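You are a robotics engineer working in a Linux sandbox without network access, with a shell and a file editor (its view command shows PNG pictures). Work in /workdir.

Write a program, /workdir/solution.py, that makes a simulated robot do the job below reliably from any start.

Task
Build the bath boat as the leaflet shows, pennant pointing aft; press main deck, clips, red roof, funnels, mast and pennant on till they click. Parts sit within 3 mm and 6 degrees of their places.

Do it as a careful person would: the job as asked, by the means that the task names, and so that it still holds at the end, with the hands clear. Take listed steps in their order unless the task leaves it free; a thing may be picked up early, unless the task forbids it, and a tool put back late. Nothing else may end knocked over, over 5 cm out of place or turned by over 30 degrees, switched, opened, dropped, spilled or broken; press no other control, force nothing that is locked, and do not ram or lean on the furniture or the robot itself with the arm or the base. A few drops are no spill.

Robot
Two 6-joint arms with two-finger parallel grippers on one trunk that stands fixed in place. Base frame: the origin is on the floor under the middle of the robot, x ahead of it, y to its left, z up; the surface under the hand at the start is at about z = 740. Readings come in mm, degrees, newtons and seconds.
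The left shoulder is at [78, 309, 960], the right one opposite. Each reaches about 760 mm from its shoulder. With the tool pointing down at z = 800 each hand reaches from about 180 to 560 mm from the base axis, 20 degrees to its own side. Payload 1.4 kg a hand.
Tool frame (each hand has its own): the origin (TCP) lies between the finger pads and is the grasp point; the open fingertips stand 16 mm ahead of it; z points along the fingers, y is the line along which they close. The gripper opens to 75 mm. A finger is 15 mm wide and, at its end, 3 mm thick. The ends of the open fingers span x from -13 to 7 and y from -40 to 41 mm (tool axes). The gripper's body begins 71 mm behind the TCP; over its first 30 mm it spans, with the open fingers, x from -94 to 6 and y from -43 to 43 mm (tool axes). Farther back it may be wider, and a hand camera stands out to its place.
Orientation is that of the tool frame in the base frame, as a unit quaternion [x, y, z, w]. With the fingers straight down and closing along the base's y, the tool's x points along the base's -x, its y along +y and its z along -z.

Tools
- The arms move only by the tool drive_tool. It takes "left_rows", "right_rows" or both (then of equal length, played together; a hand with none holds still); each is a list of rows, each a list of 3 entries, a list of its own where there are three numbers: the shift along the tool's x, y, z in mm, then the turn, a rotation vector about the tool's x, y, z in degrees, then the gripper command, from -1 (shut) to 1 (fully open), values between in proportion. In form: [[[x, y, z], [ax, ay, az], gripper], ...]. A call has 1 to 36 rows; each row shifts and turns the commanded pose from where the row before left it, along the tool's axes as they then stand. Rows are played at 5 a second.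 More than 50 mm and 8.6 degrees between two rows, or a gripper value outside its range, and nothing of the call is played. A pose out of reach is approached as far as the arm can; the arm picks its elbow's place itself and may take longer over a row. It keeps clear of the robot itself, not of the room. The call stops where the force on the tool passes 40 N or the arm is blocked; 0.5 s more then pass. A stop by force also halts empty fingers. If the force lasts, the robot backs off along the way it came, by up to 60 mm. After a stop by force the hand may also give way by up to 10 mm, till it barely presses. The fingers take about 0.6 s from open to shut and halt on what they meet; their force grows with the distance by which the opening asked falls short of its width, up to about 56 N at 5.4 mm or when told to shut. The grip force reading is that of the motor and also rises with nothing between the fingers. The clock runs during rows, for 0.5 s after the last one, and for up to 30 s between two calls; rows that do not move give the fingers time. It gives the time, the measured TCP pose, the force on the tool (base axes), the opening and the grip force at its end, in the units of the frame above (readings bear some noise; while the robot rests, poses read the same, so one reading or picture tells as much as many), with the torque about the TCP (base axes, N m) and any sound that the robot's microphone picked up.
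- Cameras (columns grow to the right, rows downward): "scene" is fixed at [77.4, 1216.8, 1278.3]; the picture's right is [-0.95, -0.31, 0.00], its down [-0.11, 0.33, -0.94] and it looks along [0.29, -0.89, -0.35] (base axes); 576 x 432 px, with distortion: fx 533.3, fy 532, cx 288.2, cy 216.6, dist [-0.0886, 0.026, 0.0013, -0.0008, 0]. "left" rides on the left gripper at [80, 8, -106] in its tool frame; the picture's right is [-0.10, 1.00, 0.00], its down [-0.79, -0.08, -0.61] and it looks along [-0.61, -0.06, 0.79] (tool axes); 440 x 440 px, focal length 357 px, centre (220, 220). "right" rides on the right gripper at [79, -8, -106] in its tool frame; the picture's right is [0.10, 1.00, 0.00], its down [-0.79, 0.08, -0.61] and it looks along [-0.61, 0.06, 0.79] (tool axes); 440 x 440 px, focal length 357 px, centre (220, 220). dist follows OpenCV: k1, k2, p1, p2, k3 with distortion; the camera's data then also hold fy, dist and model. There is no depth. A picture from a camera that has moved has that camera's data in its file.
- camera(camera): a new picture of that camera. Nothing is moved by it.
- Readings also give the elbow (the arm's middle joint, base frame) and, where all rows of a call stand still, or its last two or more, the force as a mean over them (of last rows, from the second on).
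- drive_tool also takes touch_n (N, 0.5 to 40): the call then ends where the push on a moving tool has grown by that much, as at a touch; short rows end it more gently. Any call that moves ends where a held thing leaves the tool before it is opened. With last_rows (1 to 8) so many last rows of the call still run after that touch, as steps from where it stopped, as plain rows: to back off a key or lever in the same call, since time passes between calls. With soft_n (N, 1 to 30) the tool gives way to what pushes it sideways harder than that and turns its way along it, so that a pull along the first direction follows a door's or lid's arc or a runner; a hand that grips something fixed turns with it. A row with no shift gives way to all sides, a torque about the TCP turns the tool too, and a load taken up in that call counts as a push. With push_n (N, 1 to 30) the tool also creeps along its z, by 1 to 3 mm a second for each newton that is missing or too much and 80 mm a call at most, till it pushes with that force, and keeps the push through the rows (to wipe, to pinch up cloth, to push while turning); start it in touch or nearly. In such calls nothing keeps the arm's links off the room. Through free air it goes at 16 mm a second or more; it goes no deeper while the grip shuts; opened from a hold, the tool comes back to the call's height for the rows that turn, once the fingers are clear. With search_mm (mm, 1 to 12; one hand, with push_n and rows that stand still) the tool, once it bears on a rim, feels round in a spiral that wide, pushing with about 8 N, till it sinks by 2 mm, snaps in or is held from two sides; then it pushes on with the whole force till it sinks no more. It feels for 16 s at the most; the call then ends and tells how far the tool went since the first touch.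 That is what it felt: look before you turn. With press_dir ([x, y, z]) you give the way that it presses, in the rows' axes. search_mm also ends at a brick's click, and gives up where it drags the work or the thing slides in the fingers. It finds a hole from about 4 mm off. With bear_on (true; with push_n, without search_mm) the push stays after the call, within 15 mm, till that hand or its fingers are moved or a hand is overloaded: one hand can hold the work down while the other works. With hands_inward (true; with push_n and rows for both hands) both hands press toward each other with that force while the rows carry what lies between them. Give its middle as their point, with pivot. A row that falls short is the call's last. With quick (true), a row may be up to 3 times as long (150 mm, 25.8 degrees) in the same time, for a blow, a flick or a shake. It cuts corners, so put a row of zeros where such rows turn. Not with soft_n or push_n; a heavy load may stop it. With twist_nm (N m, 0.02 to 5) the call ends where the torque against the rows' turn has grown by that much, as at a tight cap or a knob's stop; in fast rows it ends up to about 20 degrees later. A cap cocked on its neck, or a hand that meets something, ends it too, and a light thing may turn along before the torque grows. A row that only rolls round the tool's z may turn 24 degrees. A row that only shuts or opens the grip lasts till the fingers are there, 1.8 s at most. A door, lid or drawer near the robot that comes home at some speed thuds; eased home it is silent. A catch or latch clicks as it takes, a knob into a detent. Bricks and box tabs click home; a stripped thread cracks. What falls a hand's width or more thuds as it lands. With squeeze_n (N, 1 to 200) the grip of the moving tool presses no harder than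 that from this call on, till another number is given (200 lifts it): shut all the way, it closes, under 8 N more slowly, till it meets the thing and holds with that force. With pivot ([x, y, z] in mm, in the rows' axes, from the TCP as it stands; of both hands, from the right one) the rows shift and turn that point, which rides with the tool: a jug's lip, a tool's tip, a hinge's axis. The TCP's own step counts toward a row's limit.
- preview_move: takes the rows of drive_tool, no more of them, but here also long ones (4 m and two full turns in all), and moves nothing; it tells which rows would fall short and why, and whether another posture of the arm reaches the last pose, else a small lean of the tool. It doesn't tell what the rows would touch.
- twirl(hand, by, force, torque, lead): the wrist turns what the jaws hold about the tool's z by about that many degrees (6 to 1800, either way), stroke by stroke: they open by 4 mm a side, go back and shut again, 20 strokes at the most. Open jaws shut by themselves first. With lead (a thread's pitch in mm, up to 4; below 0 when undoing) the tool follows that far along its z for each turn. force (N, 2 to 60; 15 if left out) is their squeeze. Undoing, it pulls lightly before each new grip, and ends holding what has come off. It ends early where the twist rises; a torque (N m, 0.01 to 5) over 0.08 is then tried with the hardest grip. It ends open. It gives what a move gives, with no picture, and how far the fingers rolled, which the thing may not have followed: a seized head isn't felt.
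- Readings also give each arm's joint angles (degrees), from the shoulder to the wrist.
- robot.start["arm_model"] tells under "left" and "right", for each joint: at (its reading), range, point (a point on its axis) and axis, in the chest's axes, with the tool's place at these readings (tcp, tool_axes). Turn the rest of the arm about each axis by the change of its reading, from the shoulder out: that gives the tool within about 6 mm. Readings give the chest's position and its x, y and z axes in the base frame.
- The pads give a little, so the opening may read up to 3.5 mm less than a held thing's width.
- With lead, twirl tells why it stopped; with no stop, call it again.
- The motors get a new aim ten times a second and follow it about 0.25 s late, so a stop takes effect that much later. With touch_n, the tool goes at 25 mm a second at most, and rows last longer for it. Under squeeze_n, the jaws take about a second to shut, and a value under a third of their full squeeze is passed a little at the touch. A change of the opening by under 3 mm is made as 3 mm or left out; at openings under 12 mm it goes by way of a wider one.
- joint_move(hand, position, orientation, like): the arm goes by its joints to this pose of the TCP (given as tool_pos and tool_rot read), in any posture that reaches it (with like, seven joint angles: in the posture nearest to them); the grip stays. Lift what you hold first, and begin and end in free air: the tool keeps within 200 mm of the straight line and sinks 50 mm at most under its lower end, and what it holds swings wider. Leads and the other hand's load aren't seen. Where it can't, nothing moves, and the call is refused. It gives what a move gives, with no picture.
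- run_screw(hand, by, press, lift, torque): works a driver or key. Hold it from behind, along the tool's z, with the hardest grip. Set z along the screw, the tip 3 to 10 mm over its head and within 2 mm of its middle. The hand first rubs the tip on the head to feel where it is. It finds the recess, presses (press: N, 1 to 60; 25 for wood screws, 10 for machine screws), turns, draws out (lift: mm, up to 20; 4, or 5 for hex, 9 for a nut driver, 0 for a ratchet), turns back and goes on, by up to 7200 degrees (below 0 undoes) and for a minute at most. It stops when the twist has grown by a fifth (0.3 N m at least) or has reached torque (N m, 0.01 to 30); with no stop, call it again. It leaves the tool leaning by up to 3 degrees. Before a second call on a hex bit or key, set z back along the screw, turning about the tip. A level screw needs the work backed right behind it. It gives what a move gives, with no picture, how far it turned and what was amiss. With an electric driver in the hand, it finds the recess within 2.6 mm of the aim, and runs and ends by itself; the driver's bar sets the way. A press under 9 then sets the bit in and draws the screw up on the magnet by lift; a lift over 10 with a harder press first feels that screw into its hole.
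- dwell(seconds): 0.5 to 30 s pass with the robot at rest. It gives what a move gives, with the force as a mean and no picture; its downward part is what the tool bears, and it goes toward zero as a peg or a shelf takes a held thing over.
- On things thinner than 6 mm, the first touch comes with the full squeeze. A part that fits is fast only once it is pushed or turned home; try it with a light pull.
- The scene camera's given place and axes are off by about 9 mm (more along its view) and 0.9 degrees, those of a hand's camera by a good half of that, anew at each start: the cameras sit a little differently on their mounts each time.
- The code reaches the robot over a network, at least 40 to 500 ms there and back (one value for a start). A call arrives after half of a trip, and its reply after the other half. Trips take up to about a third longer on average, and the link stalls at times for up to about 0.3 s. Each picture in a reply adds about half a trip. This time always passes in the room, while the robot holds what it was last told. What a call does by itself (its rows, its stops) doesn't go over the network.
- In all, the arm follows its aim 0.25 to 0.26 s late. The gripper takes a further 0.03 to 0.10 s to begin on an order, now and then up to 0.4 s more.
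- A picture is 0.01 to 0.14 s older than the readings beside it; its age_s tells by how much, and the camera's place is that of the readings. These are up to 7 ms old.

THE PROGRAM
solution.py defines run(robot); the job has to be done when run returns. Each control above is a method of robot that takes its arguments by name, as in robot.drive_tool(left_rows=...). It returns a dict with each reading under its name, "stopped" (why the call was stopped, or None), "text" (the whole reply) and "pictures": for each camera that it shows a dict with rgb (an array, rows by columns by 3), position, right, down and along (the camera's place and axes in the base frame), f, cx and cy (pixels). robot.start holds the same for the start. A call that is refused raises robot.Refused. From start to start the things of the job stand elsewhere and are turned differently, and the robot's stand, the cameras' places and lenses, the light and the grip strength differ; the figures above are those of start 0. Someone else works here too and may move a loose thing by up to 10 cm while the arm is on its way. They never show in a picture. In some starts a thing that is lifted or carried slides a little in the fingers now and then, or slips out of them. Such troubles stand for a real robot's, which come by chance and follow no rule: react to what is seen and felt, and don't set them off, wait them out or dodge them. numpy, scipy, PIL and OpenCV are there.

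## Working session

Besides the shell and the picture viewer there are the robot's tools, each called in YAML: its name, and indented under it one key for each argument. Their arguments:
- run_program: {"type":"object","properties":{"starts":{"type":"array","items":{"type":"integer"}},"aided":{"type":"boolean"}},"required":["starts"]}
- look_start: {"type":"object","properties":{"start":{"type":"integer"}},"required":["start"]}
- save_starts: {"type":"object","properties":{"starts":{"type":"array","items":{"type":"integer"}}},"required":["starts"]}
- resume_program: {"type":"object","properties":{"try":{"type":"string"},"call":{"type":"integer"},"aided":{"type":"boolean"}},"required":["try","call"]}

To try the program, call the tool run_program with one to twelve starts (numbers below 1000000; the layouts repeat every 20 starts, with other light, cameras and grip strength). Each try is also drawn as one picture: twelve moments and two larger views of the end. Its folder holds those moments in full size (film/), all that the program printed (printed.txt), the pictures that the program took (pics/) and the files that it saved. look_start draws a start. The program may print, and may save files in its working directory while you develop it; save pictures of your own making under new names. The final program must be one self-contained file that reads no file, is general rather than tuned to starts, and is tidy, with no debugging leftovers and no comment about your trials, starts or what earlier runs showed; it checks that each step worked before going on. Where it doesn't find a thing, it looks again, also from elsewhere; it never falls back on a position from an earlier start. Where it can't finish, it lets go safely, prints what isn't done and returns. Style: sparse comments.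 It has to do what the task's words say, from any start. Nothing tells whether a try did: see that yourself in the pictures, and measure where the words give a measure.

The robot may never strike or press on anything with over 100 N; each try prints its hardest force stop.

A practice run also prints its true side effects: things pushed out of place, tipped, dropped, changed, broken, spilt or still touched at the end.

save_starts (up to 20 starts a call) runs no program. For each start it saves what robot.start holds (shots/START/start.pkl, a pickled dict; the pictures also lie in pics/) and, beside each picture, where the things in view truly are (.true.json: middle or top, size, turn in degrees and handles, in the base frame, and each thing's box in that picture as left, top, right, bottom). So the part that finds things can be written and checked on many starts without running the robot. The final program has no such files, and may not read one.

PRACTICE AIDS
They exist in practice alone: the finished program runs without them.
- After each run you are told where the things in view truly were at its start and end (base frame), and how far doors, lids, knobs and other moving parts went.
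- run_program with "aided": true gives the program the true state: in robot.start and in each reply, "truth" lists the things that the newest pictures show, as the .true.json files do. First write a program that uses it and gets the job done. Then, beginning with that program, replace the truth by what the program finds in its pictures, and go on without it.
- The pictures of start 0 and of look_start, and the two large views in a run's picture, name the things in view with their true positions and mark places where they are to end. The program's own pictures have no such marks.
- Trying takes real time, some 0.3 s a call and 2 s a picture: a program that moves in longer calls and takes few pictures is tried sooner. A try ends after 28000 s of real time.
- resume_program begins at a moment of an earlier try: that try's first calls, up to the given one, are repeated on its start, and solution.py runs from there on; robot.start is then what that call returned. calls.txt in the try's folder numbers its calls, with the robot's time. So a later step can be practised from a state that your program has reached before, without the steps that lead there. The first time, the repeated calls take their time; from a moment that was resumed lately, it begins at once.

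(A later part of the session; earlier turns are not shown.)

```bash
cd /workdir; cat src/geo.py src/vis.py
```

```text
from functools import cached_property
from itertools import product

import cv2
import numpy as np
from scipy.spatial.transform import Rotation


def rot(axis, degrees):
    return Rotation.from_euler(axis, degrees, degrees=True).as_matrix()


def pose(R=None, p=(0, 0, 0)):
    T = np.eye(4)
    T[:3, 3] = p
    if R is not None:
        T[:3, :3] = R
    return T


def at(x=0.0, y=0.0, z=0.0, yaw=0.0):
    return pose(rot('z', yaw), (x, y, z))


def inv(T):
    return pose(T[:3, :3].T, -T[:3, :3].T @ T[:3, 3])


def apply(T, points):
    return np.asarray(points, float) @ T[:3, :3].T + T[:3, 3]


def twist(v):
    """Pose from a shift (mm) and a rotation vector (degrees)."""
    return pose(Rotation.from_rotvec(v[3:], degrees=True).as_matrix(), v[:3])


def untwist(T):
    return np.r_[T[:3, 3], Rotation.from_matrix(T[:3, :3]).as_rotvec(degrees=True)]


def yaw_of(T):
    return np.degrees(np.arctan2(T[1, 0] - T[0, 1], T[0, 0] + T[1, 1]))


def tilt_of(T):
    return np.degrees(np.arccos(np.clip(T[2, 2], -1, 1)))


def wrap(angle, period=360.0):
    return (angle + period / 2) % period - period / 2


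def norm(v):
    return np.linalg.norm(v, axis=-1)


def unit(v):
    return v / np.maximum(norm(v), 1e-9)[..., None]


def loft(rings, colours, closed=False, bevel=0.0, place=None):
    """Solid through anticlockwise rings, listed from below; closed joins the last ring to the first."""
    n, m = len(rings[0]), len(rings)
    colours = [colours] * m if isinstance(colours, str) else colours
    faces = [([k * n + i, k * n + (i + 1) % n, (k + 1) % m * n + (i + 1) % n, (k + 1) % m * n + i], colours[k])
             for k in range(m if closed else m - 1) for i in range(n)]
    if not closed:
        faces += [(list(range(n))[::-1], colours[0]), (list(range((m - 1) * n, m * n)), colours[-1])]
    points = np.vstack(rings)
    return points if place is None else apply(place, points), faces, bevel


def level(outline, z):
    return np.c_[outline, np.full(len(outline), z)]


def rectangle(length, width, x=0.0, y=0.0):
    return np.array([[-1, -1], [1, -1], [1, 1], [-1, 1]]) * [length / 2, width / 2] + [x, y]


def box(length, width, z0, z1, colour, x=0.0, y=0.0, **more):
    return loft([level(rectangle(length, width, x, y), z) for z in (z0, z1)], colour, **more)


def lathe(profile, colours, x=0.0, y=0.0, sides=24, **more):
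    a = np.arange(sides) * 2 * np.pi / sides
    circle = np.c_[np.cos(a), np.sin(a)] / np.cos(np.pi / sides) ** 0.67
    return loft([level(circle * r + [x, y], z) for r, z in profile], colours, **more)


def adjoint(T):
    R = T[:3, :3]
    return np.block([[R, np.radians(np.cross(T[:3, 3], R.T).T)], [np.zeros((3, 3)), R]])
from geo import *

# Hue and its tolerance in degrees, then the ranges of saturation and of value.
PALETTE = {
    'red': (5, 6, 0.68, 1.0, 0.1, 1.0),
    'orange': (27, 6, 0.76, 1.0, 0.25, 1.0),
    'brown': (26, 7, 0.62, 0.78, 0.12, 0.58),
    'skin': (29, 7, 0.5, 0.76, 0.25, 1.0),
    'tan': (47, 14, 0.3, 0.68, 0.42, 1.0),
    'yellow': (47, 8, 0.7, 1.0, 0.2, 1.0),
    'green': (131, 14, 0.47, 0.8, 0.12, 1.0),
    'blue': (213, 11, 0.6, 1.0, 0.12, 1.0),
    'pink': (338, 12, 0.48, 0.78, 0.2, 1.0),
    'white': (0, 180, 0.0, 0.25, 0.48, 1.0),
    'grey': (0, 180, 0.0, 0.22, 0.3, 1.0),
    'black': (0, 180, 0.0, 0.4, 0.0, 0.3),
    'finger': (0, 180, 0.0, 1.0, 0.0, 0.34),
    'tray': (130, 16, 0.24, 0.4, 0.25, 1.0),
}
COLOURS = list(PALETTE)
FOCAL, MIDDLE, SIDE = 356.8, 219.5, 440
GAMMA = 1.5


class Shape:
    """Triangles and edges of a union of solids."""

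    def __init__(self, *solids):
        points, tris, edges = [], [], []
        for V, faces, bevel in solids:
            base, sides = sum(map(len, points)), {}
            points.append(V)
            for face, colour in faces:
                normal = unit(np.cross(V[face], np.roll(V[face], -1, 0)).sum(0))
                tris += [(base + np.array([face[0], a, b]), normal, COLOURS.index(colour))
                         for a, b in zip(face[1:], face[2:])]
                for a, b in zip(face, face[1:] + face[:1]):
                    sides[a, b] = normal, colour
            edges += [(base + a, base + b, *sides[a, b], *sides[b, a], bevel) for a, b in sides if a < b]
        self.V = np.vstack(points)
        self.tris, self.normals, self.colours = map(np.array, zip(*tris))
        self.a, self.b, self.n1, c1, self.n2, c2, self.bevel = map(np.array, zip(*edges))
        self.crease = ((self.n1 * self.n2).sum(1) < 0.82) | (c1 != c2)
        self.centre = (self.V.min(0) + self.V.max(0)) / 2
        self.radius = norm(self.V - self.centre).max()

    @cached_property
    def skin(self):
        """Points spread over the surface, about 3 mm apart."""
        points = []
        for a, b, c in self.V[self.tris]:
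            n = int(max(norm(b - a), norm(c - a)) / 2) + 2
            u, v = np.meshgrid(np.linspace(0, 1, n), np.linspace(0, 1, n))
            points.append(a + np.c_[u[u + v < 1.001], v[u + v < 1.001]] @ [b - a, c - a])
        points = np.vstack([self.V] + points)
        return points[np.unique(np.round(points / 2.5), axis=0, return_index=True)[1]]


def project(X):
    return X[..., :2] / np.maximum(X[..., 2:], 1.0) * FOCAL + MIDDLE


def rays(uv):
    return np.concatenate([(uv - MIDDLE) / FOCAL, np.ones_like(uv[..., :1])], -1)


def in_frame(uv, border=4):
    return ((uv >= border) & (uv <= SIDE - 1 - border)).all(-1)


def cast(uv, scene):
    """Depth, normal, colour and owner of the nearest surface at each pixel; scene maps names to (shape, pose)."""
    D = rays(uv)
    depth, normal = np.full(len(D), 1e5), np.zeros((len(D), 3))
    colour, owner = np.full(len(D), -1), np.full(len(D), '', object)
    for name, (shape, T) in scene.items():
        V = apply(T, shape.V)
        q = project(V)
        near = np.flatnonzero((uv >= q.min(0)).all(1) & (uv <= q.max(0)).all(1) & (depth > V[:, 2].min()))
        if not len(near):
            continue
        N = shape.normals @ T[:3, :3].T
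        d = (N * V[shape.tris[:, 0]]).sum(1)
        front = np.flatnonzero(d < 0)
        P = V[shape.tris[front]]
        W, ray = np.cross(P, np.roll(P, -1, 1)).astype(np.float32), D[near].astype(np.float32)
        i, j = np.nonzero((ray @ W[:, 0].T <= 0) & (ray @ W[:, 1].T <= 0) & (ray @ W[:, 2].T <= 0))
        i, j = near[i], front[j]
        z = d[j] / np.minimum((D[i] * N[j]).sum(1), -1e-9)
        order = np.argsort(-z)
        order = order[z[order] < depth[i[order]]]
        i, j = i[order], j[order]
        depth[i], normal[i], colour[i], owner[i] = z[order], N[j], shape.colours[j], name
    return depth, normal, colour, owner


def edge_points(shape, T, step):
    """Points on the outline and the creases: in the part's frame, with their normals in the picture."""
    eye = inv(T)[:3, 3]
    A, B = shape.V[shape.a], shape.V[shape.b]
    ray = unit(eye - (A + B) / 2)
    f1, f2 = (shape.n1 * ray).sum(1), (shape.n2 * ray).sum(1)
    rim = (f1 > 0) != (f2 > 0)
    a, b = apply(T, A), apply(T, B)
    use = (rim | (shape.crease & (np.minimum(f1, f2) > 0.1))) & (np.minimum(a[:, 2], b[:, 2]) > 15)
    length = np.minimum(norm(project(a) - project(b)), 900) * use
    count = np.diff(np.r_[0, np.round(np.cumsum(length) / step)]).astype(int)
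    e = np.repeat(np.arange(len(A)), count)
    t = (np.arange(len(e)) - np.repeat(np.cumsum(count) - count, count) + 0.5) / count[e]
    P = A[e] + t[:, None] * (B - A)[e]
    mid = unit(shape.n1 + shape.n2)[e]
    side = unit(np.cross((B - A)[e], eye - P))
    side *= np.sign((side * mid).sum(1) + 1e-9)[:, None]
    half = np.maximum((mid * shape.n1[e]).sum(1), 0.5)[:, None]
    rounded = P + shape.bevel[e, None] * (np.where(rim[e, None], side, mid) - mid / half)
    return {'P': rounded, 'sharp': P, 'n': unit((side @ T[:3, :3].T)[:, :2]), 'e': e, 't': t}


def pick(table, rows):
    return {key: value[rows] for key, value in table.items()}


def visible_edges(name, scene, up, step=3.0, gap=1.8):
    """The edge points of one thing that show, with what is expected on their two sides."""
    shape, T = scene[name]
    s = edge_points(shape, T, step)
    s = pick(s, in_frame(project(apply(T, s['P']))))
    X = apply(T, s['sharp'])
    uv = project(X)
    hits = cast(np.vstack([uv, uv - gap * s['n'], uv + gap * s['n']]), scene)
    depth, normal, colour, owner = (h.reshape(3, len(X), *h.shape[1:]) for h in hits)
    ahead = X[:, 2] - depth
    facing = np.abs((normal[0] * unit(X)).sum(1))
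    shows = ahead[0] * np.maximum(facing, 0.25) < 0.7
    shows &= ~((owner[1:] != name) & (ahead[1:] > 4)).any(0) & (owner[1:] == name).any(0)
    flat = (colour[1] == colour[2]) & ((normal[1] * normal[2]).sum(1) > 0.9)
    shows &= ~(flat & (np.abs(depth[1] - depth[2]) < 5))
    s.update(inner=colour[1], outer=colour[2], flat=flat, rise=(normal[2] - normal[1]) @ up,
             outline=(owner[1] == name) & (owner[2] != name))
    return pick(s, shows)


def hsv(image):
    """Hue, value, and a saturation that is freed of the camera's tone curve."""
    top, low = image.max(2), image.min(2)
    return cv2.cvtColor(image, cv2.COLOR_RGB2HSV)[..., 0], 1 - (low + 0.02) * (1.2 - top) / (1.2 - low) / (top + 0.02), top


def warmth_of(rgb):
    """Log ratios of red to blue on the pale green trays: their median tells the colour cast."""
    image = cv2.GaussianBlur(rgb.astype(np.float32) / 255, (0, 0), 1.5)[::4, ::4].copy()
    h, s, v = hsv(image)
    tray = image[(abs(h - 125) < 45) & (abs(s - 0.32) < 0.13) & (abs(v - 0.6) < 0.28)]
    return np.log(tray[:, 0] / tray[:, 2]) + 0.04


class Picture:
    def __init__(self, rgb, warmth=0.0):
        image = rgb.astype(np.float32) / 255
        self.image = image ** GAMMA
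        image = cv2.GaussianBlur(image, (0, 0), 0.7)
        gains = np.exp(np.float32([-0.5, 0, 0.5]) * np.float32(warmth) * (1 - image.min(2, keepdims=True) ** 10))
        balanced = np.minimum(image * gains, 1)
        h, s, v = hsv(np.where(image > 0.97, balanced.max(2, keepdims=True), balanced))

        def within(x, low, high, soft):
            return np.exp(-0.5 * (np.maximum(np.maximum(low - x, x - high), 0) / soft) ** 2)

        self.like = np.array([within(wrap(h - hue), -span, span, 4) * within(s, s0, s1, 0.045) * within(v, v0, v1, 0.06)
                              for hue, span, s0, s1, v0, v1 in PALETTE.values()])
        self.like[[COLOURS.index('white'), COLOURS.index('grey')]] *= 1 - 0.8 * self.like[-1]
        soft = cv2.GaussianBlur(self.image, (0, 0), 1.3)
        gx, gy = (cv2.Sobel(soft, cv2.CV_32F, *d) / 4 / (norm(soft)[..., None] + 0.25) for d in ((1, 0), (0, 1)))
        self.tensor = np.stack([(gx * gx).sum(2), 2 * (gx * gy).sum(2), (gy * gy).sum(2)], -1)

    def likeness(self, colour, uv):
        q = np.clip(np.round(uv), 0, SIDE - 1).astype(int)
        return self.like[colour, q[..., 1], q[..., 0]]

    def match(self, s, uv, reach):
        """Offset to the most fitting edge along each normal, and how good that edge is."""
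        k = np.arange(-reach - 2, reach + 2.01, 0.5)
        line = uv[:, None] + k[:, None] * s['n'][:, None]
        across = (s['n'][:, ::-1] * [1, -1])[:, None]
        profile = sum(cv2.remap(self.image, (line + o * across).astype(np.float32), None, cv2.INTER_CUBIC,
                                borderMode=cv2.BORDER_REPLICATE) for o in (-1, 0, 1)) / 3
        change = profile[:, 5:-3] - profile[:, 3:-5]
        slope = norm(change)
        contrast = slope / (norm(profile[:, 4:-4]) + 0.25)
        inner, outer = s['inner'][:, None], s['outer'][:, None]
        own, other = self.likeness(inner, line), self.likeness(outer, line)
        before = np.where(inner < 0, 1 - 0.7 * other[:, :-8], own[:, :-8])
        after = np.where(outer < 0, 1 - 0.7 * own[:, 8:], other[:, 8:])
        wrong_way = (inner == outer) & (np.abs(s['rise']) > 0.5)[:, None] & (change.sum(2) * s['rise'][:, None] < 0)
        good = np.minimum(contrast / 0.1, np.sqrt(contrast / 0.1)) * (0.25 + 0.75 * before) * (0.25 + 0.75 * after)
        good *= np.where(wrong_way, 0.3, 1.0)
        k = k[4:-4]
        peak = (slope[:, 1:-1] >= slope[:, :-2]) & (slope[:, 1:-1] > slope[:, 2:])
        score = peak * (good * np.exp(-0.5 * (k / (0.7 * reach)) ** 2))[:, 1:-1]
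        i, j = np.arange(len(uv)), score.argmax(1) + 1
        left, top, right = slope[i, j - 1], slope[i, j], slope[i, j + 1]
        fine = np.clip(0.5 * (left - right) / np.minimum(left - 2 * top + right, -1e-6), -1, 1)
        return k[j] + 0.5 * fine, np.minimum(good[i, j], 1.0) * peak[i, j - 1]

    def best_shift(self, s, uv, radius):
        """The shift in the picture that lays the expected edges best over real ones."""
        every = max(1, len(uv) // 120)
        s, uv = pick(s, slice(None, None, every)), uv[::every]
        k = 2 * np.arange(-(radius // 2), radius // 2 + 1)
        shifts = np.stack(np.meshgrid(k, k), -1).reshape(-1, 1, 2)
        q = np.clip(np.round(uv + shifts), 0, SIDE - 1).astype(int)
        nx, ny = s['n'].T
        edge = (self.tensor[q[..., 1], q[..., 0]] * np.c_[nx * nx, nx * ny, ny * ny]).sum(2)
        sides = (uv + shifts - 2.5 * s['n'], uv + shifts + 2.5 * s['n'])
        own, other = ([self.likeness(s[c], p) for p in sides] for c in ('inner', 'outer'))
        before = np.where(s['inner'] < 0, 1 - 0.7 * other[0], own[0])
        after = np.where(s['outer'] < 0, 1 - 0.7 * own[1], other[1])
        score = (np.minimum(np.sqrt(np.abs(edge)) / 0.12, 1) * (0.15 + before) * (0.15 + after)).mean(1)
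        return shifts[(score * np.exp(-0.25 * (norm(shifts[:, 0]) / radius) ** 2)).argmax(), 0]


def edge_terms(s, T, offset, weight):
    """Normal equations for a small move of a thing in its own frame, allowing for a common bias of its edges."""
    X = apply(T, s['P'])
    G = np.c_[s['n'], -(s['n'] * X[:, :2]).sum(1) / X[:, 2]] * FOCAL / X[:, 2:] @ T[:3, :3]
    J = np.c_[G, np.radians(np.cross(s['P'], G)), s['n'], s['outline']]
    H, g = J.T @ (J * weight[:, None]), J.T @ (weight * offset)
    K = H[:6, 6:] @ np.linalg.inv(H[6:, 6:] + np.diag([40, 40, 12]))
    H, g = H[:6, :6] - K @ H[6:, :6], g[:6] - K @ g[6:]
    limit = np.linalg.inv(np.eye(6) + H * np.repeat([0.1, 0.07], 3) ** 2)
    return limit @ H, limit @ g


def edge_weight(offset, strength, reach):
    scale = 0.35 * reach
    return 0.3 * (strength / (1 + (offset / scale) ** 2) / scale) ** 2


def silhouette(shape, T, colour=None, shrink=1):
    V = apply(T, shape.V)[shape.tris]
    front = ((shape.normals @ T[:3, :3].T * V[:, 0]).sum(1) < 0) & (V[..., 2].min(1) > 10)
    if colour is not None:
        front &= shape.colours == colour
    mask = np.zeros((SIDE // shrink, SIDE // shrink), np.uint8)
    for corners in np.round(((project(V[front]) + 0.5) / shrink - 0.5) * 8).astype(np.int32):
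        cv2.fillConvexPoly(mask, corners, 1, shift=3)
    return mask
```

```bash
cd /workdir; cat src/parts.py src/kin.py
```

```text
from vis import *

TABLE, TRAY = 740.0, 744.6
LYING = pose(rot('x', 90))


def boat_outline(*starboard):
    half = np.array(starboard, float) * [1, -1]
    return np.vstack([half, half[::-1] * [1, -1]])


def inset(outline, by):
    n = unit(np.roll(outline, -1, 0) - outline)[:, ::-1] * [-1, 1]
    m = np.roll(n, 1, 0)
    return outline + by * (n + m) / (1 + (n * m).sum(1))[:, None]


def hull_shape():
    rim = boat_outline((-99.8, 55), (53.8, 55), (98.8, 44.1), (128.8, 25.1), (140.8, 8))
    walls = [(5.9, 0), (0, 33.8), (0, 44), (2.4, 44), (2.4, 33), (2.8, 32.5), (8.2, 5)]
    solids = [loft([level(inset(rim, by), z) for by, z in walls], ['red'] + ['white'] * 3 + ['red'] * 3)]
    for x, length, width in ((-53.7, 55.4, 43.3), (32.7, 71.2, 37.3)):
        solids.append(loft([level(rectangle(length - by, width - by, x), z)
                            for by, z in ((0, 5), (0, 12), (5.8, 12), (5.8, 5))], 'red', closed=True))
    for y in (40, -40):
        for aft, fore, top in ((-141.5, -132.6, 41.5), (-132.6, -122.6, 25), (-122.6, -99.8, 41.5)):
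            solids.append(box(fore - aft, 10, 16.3, top, 'red', (aft + fore) / 2, y))
    return Shape(*solids)


def deck_shape():
    edge = boat_outline((-116.8, 50.8), (32.9, 50.8), (76.8, 40.1), (105.4, 21.9), (116.1, 6.7))
    rings = [lathe([(14.2, 4.3), (14.2, 8.8), (11.7, 8.8), (11.7, 4.3)], 'tan', x, y, closed=True)
             for x, y in ((-99.6, 29.6), (-99.6, -29.6), (65.2, 0))]
    pegs = [lathe([(r, 4.3), (r, top)], 'tan', x, y, sides=16)
            for x, y, r, top in ((33.2, 28, 4.8, 15.4), (33.2, -28, 4.8, 15.4), (98.3, 0, 3.4, 14.5))]
    return Shape(loft([level(edge, 0), level(edge, 4.3)], 'tan'),
                 box(67.6, 40.8, 4.3, 19.9, 'tan', -32, bevel=1.5), *rings, *pegs)


def wheel_shape():
    return Shape(*[lathe([(21.9, z), (21.9, z + 3.2)], 'yellow', place=LYING, sides=32) for z in (-33, 29.8)],
                 *[box(3, 41.8, -29.8, 29.8, 'yellow', place=LYING @ at(yaw=a)) for a in (0, 60, 120)],
                 lathe([(4, -46.8), (4, 46.8)], 'grey', place=LYING, sides=12))


def sailor_shape(colour):
    return Shape(lathe([(10.4, 0), (11.1, 16), (10, 23.7), (6, 27.4)], colour),
                 lathe([(6, 27.4), (8, 32.4), (7.5, 39.6)], 'skin'),
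                 lathe([(9.5, 39.6), (9.5, 42.4), (6, 44.4)], 'white'))


def stack(colour, *steps):
    bottoms = [0] + [top for _, top in steps]
    return [lathe([(r, z), (r, top)], colour) for (r, top), z in zip(steps, bottoms)]


SHAPES = {
    'hull': hull_shape(),
    'deck': deck_shape(),
    'wheel': wheel_shape(),
    'motor': Shape(box(47.6, 35.6, 0, 22.6, 'green', bevel=2), lathe([(11.6, 22.6), (11.6, 23.9)], 'white')),
    'ballast': Shape(box(61.4, 30.1, 0, 19.7, 'grey', bevel=1.5)),
    'clip': Shape(box(25.4, 11.6, 7.1, 17.2, 'black', bevel=1.5), box(8.1, 10, 0, 7.1, 'black')),
    'cabin': Shape(box(76.6, 48.7, 0, 30.9, 'white', bevel=0.5)),
    'sun deck': Shape(box(83.2, 55.3, 0, 12, 'blue', bevel=0.5), box(26.6, 26.6, 12, 21.8, 'blue', 20, bevel=1),
                      lathe([(6.7, 12), (6.7, 24.1)], 'blue', -22)),
    'life ring': Shape(lathe([(13.8, 0), (16.3, 2.5), (16.3, 6.7), (13.8, 9.2), (10.2, 9.2), (7.7, 6.7),
                              (7.7, 2.5), (10.2, 0)], 'orange', closed=True)),
    'wheelhouse': Shape(box(35.5, 35.5, 0, 27, 'white', bevel=0.5)),
    'roof': Shape(box(42.3, 42.3, 0, 12, 'red', bevel=0.5)),
    'orange sailor': sailor_shape('orange'),
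    'green sailor': sailor_shape('green'),
    'blue sailor': sailor_shape('blue'),
    'mast': Shape(*stack('brown', (7.8, 12.4), (5.8, 69.8), (3.2, 82.4))),
    'funnel': Shape(lathe([(10, 0), (10, 36), (10, 46), (10, 56)], ['yellow', 'red', 'yellow', 'yellow']),
                    lathe([(5.5, 56), (5.5, 65.4)], 'yellow')),
    'pennant': Shape(lathe([(7, 0), (7, 18.6), (5, 20.6)], 'pink'),
                     loft([level([[-6, 2.9], [-6, 19.4], [-32.8, 12]], z) for z in (-1.5, 1.5)], 'pink', place=LYING)),
    'crown': Shape(lathe([(12.4, 0), (12.4, 13.9), (6, 13.9), (6, 0)], 'black', closed=True)),
}

# Turns about the upright axis that leave a part looking the same; 0 stands for any turn.
SYMMETRY = {'hull': 360, 'deck': 360, 'sun deck': 360, 'pennant': 360, 'wheelhouse': 90, 'roof': 90,
            'wheel': 180, 'motor': 180, 'ballast': 180, 'clip': 180, 'cabin': 180}
STAND_HEIGHT = {'hull': TABLE, 'wheel': 774.4, 'clip': 747.0}

# The leaflet's steps: name, kind, what carries it, its place there, how deep it engages, whether it clicks.
STEPS = [
    ('motor', 'motor', 'hull', (-53.7, 0, 5), 7, False),
    ('ballast', 'ballast', 'hull', (32.7, 0, 5), 7, False),
    ('deck', 'deck', 'hull', (20.7, 0, 35), 9, True),
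    ('wheel', 'wheel', 'hull', (-127.6, 0, 29), 17, False),
    ('port clip', 'clip', 'hull', (-127.6, 40, 34.4), 7, True),
    ('starboard clip', 'clip', 'hull', (-127.6, -40, 34.4), 7, True),
    ('cabin', 'cabin', 'deck', (-32, 0, 4.3), 16, False),
    ('sun deck', 'sun deck', 'cabin', (0, 0, 23), 8, False),
    ('life ring', 'life ring', 'sun deck', (-22, 0, 12), 12, False),
    ('wheelhouse', 'wheelhouse', 'sun deck', (20, 0, 12), 10, False),
    ('roof', 'roof', 'wheelhouse', (0, 0, 19), 8, True),
    ('orange sailor', 'orange sailor', 'deck', (65.2, 0, 4.3), 4.5, False),
    ('green sailor', 'green sailor', 'deck', (-99.6, 29.6, 4.3), 4.5, False),
    ('blue sailor', 'blue sailor', 'deck', (-99.6, -29.6, 4.3), 4.5, False),
    ('mast', 'mast', 'deck', (98.3, 0, 4.3), 10, True),
    ('port funnel', 'funnel', 'deck', (33.2, 28, 4.3), 11, True),
    ('starboard funnel', 'funnel', 'deck', (33.2, -28, 4.3), 11, True),
    ('pennant', 'pennant', 'mast', (0, 0, 69.8), 12.5, True),
    ('port crown', 'crown', 'port funnel', (0, 0, 56), 9.5, False),
    ('starboard crown', 'crown', 'starboard funnel', (0, 0, 56), 9.5, False),
]

# Ways to hold a part: where the fingertips go, the width there, and the headings of the hand in the part's frame.
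ALONG, ACROSS, AROUND = (90, -90), (0, 180), tuple(range(-180, 180, 15))
GRIPS = {
    'hull': [((-98.6, 0, 33), 2.4, ALONG)],
    'motor': [((0, 0, 10), 47.6, ALONG), ((0, 0, 10), 35.6, ACROSS)],
    'ballast': [((0, 0, 10), 61.4, ALONG), ((0, 0, 10), 30.1, ACROSS)],
    'deck': [((-32, 0, 8), 67.6, ALONG), ((-12, 0, 8), 40.8, ACROSS)],
    'wheel': [((0, 0, 10), 3, ALONG)],
    'clip': [((0, y, 10), 25.4, ALONG) for y in (0, 3.5, -3.5)],
    'cabin': [((0, 0, 13), 48.7, ACROSS)],
    'sun deck': [((20, 0, 15), 26.6, ALONG), ((0, 0, 4), 55.3, ACROSS)],
    'life ring': [((0, 0, 2.8), 32.6, AROUND)],
    'wheelhouse': [((0, 0, 12), 35.5, ALONG + ACROSS)],
    'roof': [((0, 0, 3.5), 42.3, ALONG + ACROSS)],
    'mast': [((0, 0, z), 11.6, AROUND) for z in (32, 48)],
    'funnel': [((0, 0, z), 20, AROUND) for z in (24, 38)],
    'pennant': [((0, 0, 4), 14, (0, 15, -15, 180, 165, -165))],
    'crown': [((0, 0, 3), 24.8, AROUND)],
    **{colour + ' sailor': [((0, 0, 9), 22, AROUND)] for colour in ('orange', 'green', 'blue')},
}

# Sections of a finger in the tool frame: z, near x, far x, inner y, outer y.
FINGER = np.array([[-60, 8.8, -70, 3.0, 25.5], [-46, 8.8, -60, 2.6, 19.5], [-36, 8.8, -49, 2.0, 15.2],
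                   [-24, 8.8, -39.4, 1.5, 10.2], [-12, 8.3, -28.4, 0.7, 6.1], [-2, 8.4, -19.7, 0.1, 4.3],
                   [6, 8.3, -12.7, -0.1, 3.0], [13, 8.0, -5.3, -0.2, 2.0], [16, 5.1, -2.7, 0.1, 1.8]])


def gripper_shape(opening):
    fingers = [loft([level(np.array([[far, inner], [near, inner], [near, outer], [far, outer]])[::s] * [1, s]
                           + [0, s * opening / 2], z) for z, near, far, inner, outer in FINGER], 'finger')
               for s in (1, -1)]
    return Shape(*fingers, box(108, 150, -100, -56, 'finger', -40))
from parts import *

UP = np.array([0.0, 0.0, 1.0])
DOWN = np.diag([-1.0, 1.0, -1.0])
UPPER_ARM, FOREARM = 264.0, 252.3


def posture(side, T):
    """Axes of the six joints, points on them, and the least margin to a limit (degrees, or mm of stretch)."""
    base = np.array([60.0, 300.0 if side == 'left' else -300.0, 960.0])
    x, _, z = T[:3, :3].T
    wrist = apply(T, [-44, 0, -166.5])
    out = unit((wrist - base) * [1, 1, 0])
    across = np.array([-out[1], out[0], 0])
    link = unit(z - across * (across @ z))
    knuckle, shoulder = wrist - 73.8 * link, base + 20 * out
    span = norm(knuckle - shoulder)
    rise = np.arctan2(knuckle[2] - shoulder[2], (knuckle - shoulder) @ out)
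    rise += np.arccos(np.clip((UPPER_ARM ** 2 + span ** 2 - FOREARM ** 2) / (2 * UPPER_ARM * span), -1, 1))
    elbow = shoulder + UPPER_ARM * (np.cos(rise) * out + np.sin(rise) * UP)
    fore = unit(knuckle - elbow)
    sway = (link @ out) * -UP + link[2] * out
    pitch = np.degrees(np.arctan2(fore @ -sway, fore @ link))
    roll = np.degrees(np.arctan2(np.cross(sway, x) @ z, sway @ x))
    margin = min(UPPER_ARM + FOREARM - span, span - 200, 88 - abs(pitch - 13.75), 118 - abs(roll),
                 70 - abs(np.degrees(np.arcsin(across @ z))))
    return np.array([UP, across, across, across, sway, z]), np.array([base, shoulder, elbow, knuckle, wrist, wrist]), margin
```

```bash
cd /workdir; cat src/world.py
```

```text
from kin import *

# Doubts of an arm's readings: joint offsets, shift of its base, sag, place of the fingers, play of the joints.
ARM_DOUBT = np.r_[0.6, 1.0, 1.0, 2.5, 1.5, 2.0, 8.0, 3.0, 3.0, 0.7, 0.7, 1.2, 1.5, [1.0] * 3, [0.4] * 3, [0.13] * 6]
LOOSE = (30, 30, 0.5, 0.4, 0.4, 30)
GOOD_FIT, SURE_FIT = 0.42, 0.55


class Frame:
    pose = np.eye(4)

    def lever(self, size):
        return np.zeros((6, size))


TABLE_TOP = Frame()


class Thing:
    def __init__(self, kind, key, first):
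        self.kind, self.key, self.slot = kind, key, slice(first, first + 6)
        self.shape = SHAPES[kind]
        self.parent, self.local = None, np.eye(4)
        self.placed = False
        self.credit = 0

    @property
    def pose(self):
        return self.parent.pose @ self.local

    def lever(self, size):
        """How the pose, in its own frame, follows the estimated quantities."""
        M = adjoint(inv(self.local)) @ self.parent.lever(size)
        M[:, self.slot] += np.eye(6)
        return M

    def adjust(self, step):
        self.local = self.local @ twist(step[self.slot])

    def covers(self, points):
        local = apply(inv(self.pose), points)
        return (np.abs(local - self.shape.centre) < np.ptp(self.shape.V, axis=0) / 2 + 1).all(1)


class Hand:
    """Where a hand truly is: its reading, put right by the estimated errors of its arm."""

    def __init__(self, side, first):
        self.side, self.slot = side, slice(first, first + len(ARM_DOUBT))
        self.errors = np.zeros(len(ARM_DOUBT))
        self.read = self.pose = self.mount = np.eye(4)
        self.opening = 75.0
        self.warmth = np.zeros(1)

    def loads(self, T):
        axes, points, _ = posture(self.side, T)
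        return axes, points, (np.cross(apply(T, [-40, 0, -110]) - points, -UP) * axes).sum(1)[1:5] / 300

    def truly(self, T):
        axes, points, load = self.loads(T)
        e = self.errors
        turns = Rotation.from_rotvec(axes * (e[:6] + e[19:] + np.r_[0, load * e[9:13], 0])[:, None], degrees=True)
        for R, point in zip(turns.as_matrix()[::-1], points[::-1]):
            T = pose(R, point - R @ point) @ T
        return pose(p=e[6:9]) @ T @ twist(e[13:19])

    def reading_for(self, T):
        read = T
        for _ in range(4):
            read = read @ inv(self.truly(read)) @ T
        return read

    def lever(self, size):
        axes, points, load = self.loads(self.read)
        R = self.read[:3, :3]
        J = np.c_[np.radians(np.cross(axes, self.read[:3, 3] - points)) @ R, axes @ R].T
        M = np.zeros((6, size))
        M[:, self.slot] = np.hstack([J, np.r_[R.T, np.zeros((3, 3))], J[:, 1:5] * load, np.eye(6), J])
        return M

    def adjust(self, step):
        self.errors = self.errors + step[self.slot]
        self.pose = self.truly(self.read)


class World:
    """Kalman filter over the errors of both arms and the poses of all parts."""

    def __init__(self):
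        n = len(ARM_DOUBT)
        self.hands = {'left': Hand('left', 0), 'right': Hand('right', n)}
        kinds = ['hull'] + [step[1] for step in STEPS]
        self.things = [Thing(kind, f'{kind} {i}', 2 * n + 6 * i) for i, kind in enumerate(kinds)]
        self.hull = self.things[0]
        self.size = 2 * n + 6 * len(kinds)
        self.cov = np.diag(np.r_[ARM_DOUBT, ARM_DOUBT, np.zeros(6 * len(kinds))] ** 2)

    def known(self):
        return [thing for thing in self.things if thing.parent]

    def note(self, reply):
        for side, hand in self.hands.items():
            read = pose(Rotation.from_quat(reply[side + '_tool_rot']).as_matrix(), reply[side + '_tool_pos'])
            moved = norm(untwist(inv(hand.read) @ read) * [1, 1, 1, 4, 4, 4])
            if moved > 0.4:
                keep, play = np.exp(-moved / 12), np.arange(hand.slot.stop - 6, hand.slot.stop)
                hand.errors[-6:] *= keep
                self.cov[play] *= keep
                self.cov[:, play] *= keep
                drift = (0.015 * ARM_DOUBT[:-6]) ** 2 * min(moved, 300) / 100
                self.cov[hand.slot, hand.slot] += np.diag(np.r_[drift, (1 - keep ** 2) * ARM_DOUBT[-6:] ** 2])
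            hand.read, hand.opening = read, reply[side + '_opening']
            hand.pose = hand.truly(read)

    def doubt(self, thing, sigma, frame=None):
        """Widen a thing's uncertainty, along the base's axes or those of a frame."""
        B = adjoint(inv(thing.pose) @ (pose(p=thing.pose[:3, 3]) if frame is None else frame))
        self.cov[thing.slot, thing.slot] += B * np.square(sigma) @ B.T

    def put(self, thing, parent, T, sigma, frame=None):
        thing.parent, thing.local = parent, inv(parent.pose) @ T
        self.cov[thing.slot], self.cov[:, thing.slot] = 0, 0
        self.doubt(thing, sigma, frame)

    def relative(self, thing, other):
        """Pose of a thing as seen from a hand or another thing, its lever and its covariance."""
        T = inv(other.pose) @ thing.pose
        M = thing.lever(self.size) - adjoint(inv(T)) @ other.lever(self.size)
        return T, M, M @ self.cov @ M.T + 1e-6 * np.eye(6)

    def fuse(self, thing, hand, seen, H):
        for _ in range(2):
            T, M, S = self.relative(thing, hand)
            step = self.cov @ M.T @ np.linalg.solve(S, untwist(inv(T) @ seen))
            for item in self.known() + list(self.hands.values()):
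                item.adjust(step)
        gain = M @ self.cov
        self.cov = self.cov - gain.T @ np.linalg.solve(np.eye(6) + H @ S, H) @ gain
        self.cov = (self.cov + self.cov.T) / 2


class Fit:
    def __init__(self, T, H=None, score=0.0, points=0, strain=0.0):
        self.T, self.H, self.score, self.points, self.strain = T, H, score, points, strain
        self.good = score > GOOD_FIT and strain < 40


class View:
    """One picture of a hand's camera, and the fitting of parts to it."""

    def __init__(self, world, hand, rgb):
        if len(hand.warmth) < 20000:
            hand.warmth = np.r_[hand.warmth, warmth_of(rgb)]
        self.world, self.hand, self.picture = world, hand, Picture(rgb, np.median(hand.warmth))
        self.gripper = gripper_shape(hand.opening), inv(hand.mount)
        self.seen, self.missed = {}, set()

    def from_base(self):
        return inv(self.hand.pose @ self.hand.mount)

    def scene(self):
        C = self.from_base()
        return {'gripper': self.gripper, **{t.key: (t.shape, C @ t.pose) for t in self.world.known()}}

    def edges(self, thing, T, scene):
        step = np.clip(thing.shape.radius * FOCAL / max(T[2, 3], 50) / 25, 2.0, 5.0)
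        return visible_edges(thing.key, {**scene, thing.key: (thing.shape, T)}, self.from_base()[:3, 2], step)

    def fit(self, thing, prior, S, scene, near=False):
        """The pose near a prior one (camera frame, covariance S) at which the thing's edges match best."""
        T, stiffness = prior, np.linalg.inv(S)
        s = self.edges(thing, T, scene)
        if len(s['P']) < 12:
            return Fit(T)
        uv = project(apply(T, s['P']))
        values, vectors = np.linalg.eigh(S)
        moves = np.array([project(apply(T @ twist(v), s['P'])) - uv for v in (vectors * np.sqrt(np.abs(values))).T])
        spread = 2 if near else np.sqrt((moves ** 2).sum((0, 2)).mean())
        reaches = [r for r in (12, 9, 6, 4) if r < 2.5 * spread] + [3, 2, 2]
        if spread > 2:
            shift = self.picture.best_shift(s, uv, int(min(2.5 * spread, 44)))
            H, g = edge_terms(s, T, s['n'] @ shift, np.full(len(uv), 10 / len(uv)))
            T = T @ twist(np.linalg.solve(H + stiffness, g))
            reaches = [r for r in reaches if r < 5 + 0.15 * uv.std(0).max()]
        laid = prior
        for reach in reaches:
            if np.abs(project(apply(T, s['P'])) - project(apply(laid, s['P']))).max() > 4:
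                s, laid = self.edges(thing, T, scene), T
                if len(s['P']) < 12:
                    return Fit(T)
            offset, strength = self.picture.match(s, project(apply(T, s['P'])), reach)
            H, g = edge_terms(s, T, offset, edge_weight(offset, strength, reach))
            T = T @ twist(np.linalg.solve(H + stiffness, g + stiffness @ untwist(inv(T) @ prior)))
        weight = np.where(s['inner'] == s['outer'], 0.5, 1.0)
        score = np.average(strength * np.exp(-0.5 * (offset / 1.1) ** 2), weights=weight)
        error = untwist(inv(prior) @ T)
        return Fit(T, H, score, len(offset), error @ stiffness @ error)

    def follow(self, thing, near=False):
        T, _, S = self.world.relative(thing, self.hand)
        fit = self.fit(thing, inv(self.hand.mount) @ T, S, self.scene(), near)
        if fit.good:
            self.world.fuse(thing, self.hand, self.hand.mount @ fit.T, fit.H)
            self.seen[thing] = fit
            self.missed.discard(thing)
            thing.credit = min(thing.credit + 1, 2)
        elif fit.points and self.share(thing, fit.T) > 0.6:
            self.missed.add(thing)
            thing.credit -= 1
        return fit

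    def share(self, thing, T):
        """The part of a thing that lies in the picture and is not hidden."""
        X = apply(T, thing.shape.skin[::len(thing.shape.skin) // 60])
        uv = project(X)
        depth = cast(uv, {key: item for key, item in self.scene().items() if key != thing.key})[0]
        return (in_frame(uv) & (depth > X[:, 2] - 2)).mean()

    def follow_all(self, but=()):
        def size(thing):
            T = scene[thing.key][1]
            uv = np.clip(project(apply(T, thing.shape.V)), 0, SIDE)
            return np.ptp(uv, axis=0).prod() * (apply(T, thing.shape.centre)[2] > 20)

        scene = self.scene()
        sizes = {thing: size(thing) for thing in self.world.known()}
        for thing in sorted(sizes, key=lambda t: (t.parent is not self.hand, -sizes[t])):
            if sizes[thing] > 400 and thing not in but:
                if thing.parent is TABLE_TOP:
                    self.world.doubt(thing, (0.15, 0.15, 0, 0, 0, 12 / thing.shape.radius))
                self.follow(thing)

    def on_plane(self, uv, z):
        C = self.hand.pose @ self.hand.mount
        ray = C[:3, :3] @ rays(np.asarray(uv, float))
        return C[:3, 3] + ray * (z - C[2, 3]) / min(ray[2], -0.05)

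    def guesses(self, thing, rests, free):
        """Poses on the table at which the thing would fill a patch of its colour, best first."""
        shape, C = thing.shape, self.from_base()
        like = cv2.resize(self.picture.like[shape.colours[0]], None, fx=0.5, fy=0.5, interpolation=cv2.INTER_AREA) * free
        _, _, stats, middles = cv2.connectedComponentsWithStats((like > 0.5).astype(np.uint8))
        like, free = (np.pad(a, 110).astype(np.float32) for a in (like, free))
        found = []
        for patch, (area, middle) in enumerate(zip(stats[1:, 4], middles[1:] * 2 + 0.5)):
            for rest, turns in rests if area > 12 else ():
                centre = apply(rest, shape.centre)
                spot = self.on_plane(middle, centre[2])
                across = shape.radius * FOCAL / 2 / apply(C, spot)[2]
                in_reach = spot[0] > 150 and across > 6 and np.hypot(spot[0] - 60, abs(spot[1]) - 300) < 625 + shape.radius
                for yaw in turns if in_reach and 0.08 < area / across ** 2 < 8 else ():
                    T = at(*spot, yaw) @ at(*-centre) @ rest
                    mask = silhouette(shape, C @ T, shape.colours[0], 2)
                    x, y, w, h = cv2.boundingRect(mask)
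                    inside = np.pad(mask[y:y + h, x:x + w], 3)
                    around = cv2.dilate(inside, np.ones((7, 7), np.uint8)) - inside
                    m = int(min(0.5 * across + 2, 100))
                    window = np.s_[y + 107 - m:y + 113 + h + m, x + 107 - m:x + 113 + w + m]
                    hit, shown, spill = (cv2.matchTemplate(a[window], b.astype(np.float32), cv2.TM_CCORR)
                                         for a, b in ((like, inside), (free, inside), (like, around)))
                    score = hit / (np.maximum(shown, 0.5 * inside.sum()) + spill + 0.3 * np.maximum(area - hit, 1))
                    dy, dx = np.unravel_index(score.argmax(), score.shape)
                    moved = self.on_plane(middle + 2 * np.array([dx - m, dy - m]), centre[2])
                    found.append((score.max(), patch, pose(p=moved - spot) @ T))
        best = []
        for score, patch, T in sorted(found, key=lambda f: -f[0]):
            rivals = [other for origin, other in best if origin == patch]
            if score > 0.4 and len(rivals) < 4 and all(np.abs(untwist(inv(T) @ other)).max() > 25 for other in rivals):
                best.append((patch, T))
        return [T for _, T in best[:20]]

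    def search(self, things):
        """Look for loose things anywhere in the picture; where two claim one spot, the better fit wins."""
        keys = [thing.key for thing in things]
        scene = {key: item for key, item in self.scene().items() if key not in keys}
        free = 1 - np.max([silhouette(*item, shrink=2) for item in scene.values()], 0)
        C, claims = self.from_base(), []
        for thing in {thing.kind: thing for thing in things}.values():
            for guess in self.guesses(thing, upright(thing.kind), free):
                B = adjoint(inv(guess) @ pose(p=guess[:3, 3]))
                fit = self.fit(thing, C @ guess, B * np.square([4, 4, 3, 1.5, 1.5, 7]) @ B.T, scene)
                if fit.score > SURE_FIT and fit.points >= 40 and self.share(thing, fit.T) > (0.3 if thing.shape.radius > 100 else 0.6):
                    claims.append((fit.score, thing.kind, guess, inv(C) @ fit.T))
        for _, kind, guess, T in sorted(claims, key=lambda claim: -claim[0]):
            rivals = [thing for thing in things if thing.kind == kind and thing not in self.seen]
            skin = apply(T, SHAPES[kind].skin[::7])
            if not rivals or any(other.covers(skin).mean() > 0.2 for other in self.seen):
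                continue
            thing = min(rivals, key=lambda t: norm(t.pose[:3, 3] - T[:3, 3]) if t.parent else 150)
            before = thing.parent, thing.local, thing.credit, self.world.cov.copy()
            spot = self.on_plane(project(apply(C, T[:3, 3])), guess[2, 3])
            self.world.put(thing, TABLE_TOP, pose(rot('z', yaw_of(T @ inv(guess))) @ guess[:3, :3], spot), LOOSE)
            if kind == 'wheel':
                self.world.doubt(thing, (0, 0, 0, 0, 10, 0), thing.pose)
            thing.credit = 0
            if not self.follow(thing, near=True).good:
                thing.parent, thing.local, thing.credit, self.world.cov = before


def upright(kind):
    period = SYMMETRY.get(kind, 0)
    turns = -90 + wrap(np.arange(0, max(period, 1), 10), max(period, 1))
    T = at(z=STAND_HEIGHT.get(kind, TRAY))
    return [(T @ pose(rot('y', roll)), turns) for roll in ((-20, 0, 20) if kind == 'wheel' else (0,))]


def find_mount(mount, pictures):
    """The camera's place on the hand, from the outline of the fingers at several openings."""
    T, stiffness = inv(mount), np.diag(np.array([6, 6, 6, 0.6, 0.6, 0.6]) ** -2.0)
    camera = adjoint(inv(mount))
    stiffness = camera.T @ stiffness @ camera
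    for reach in (30, 24, 18, 12, 8, 6, 4, 3, 2, 2):
        H, g, scores = stiffness, stiffness @ untwist(inv(T) @ inv(mount)), []
        for picture, opening in pictures:
            s = visible_edges('gripper', {'gripper': (gripper_shape(opening), T)}, np.zeros(3))
            s = pick(s, s['outline'] & (s['sharp'][:, 2] > -40))
            offset, strength = picture.match(s, project(apply(T, s['P'])), reach)
            terms = edge_terms(s, T, offset, edge_weight(offset, strength, reach))
            H, g = H + terms[0], g + terms[1]
            scores.append((strength * np.exp(-0.5 * offset ** 2)).mean())
        T = T @ twist(np.linalg.solve(H, g))
    return inv(T), np.mean(scores)
```

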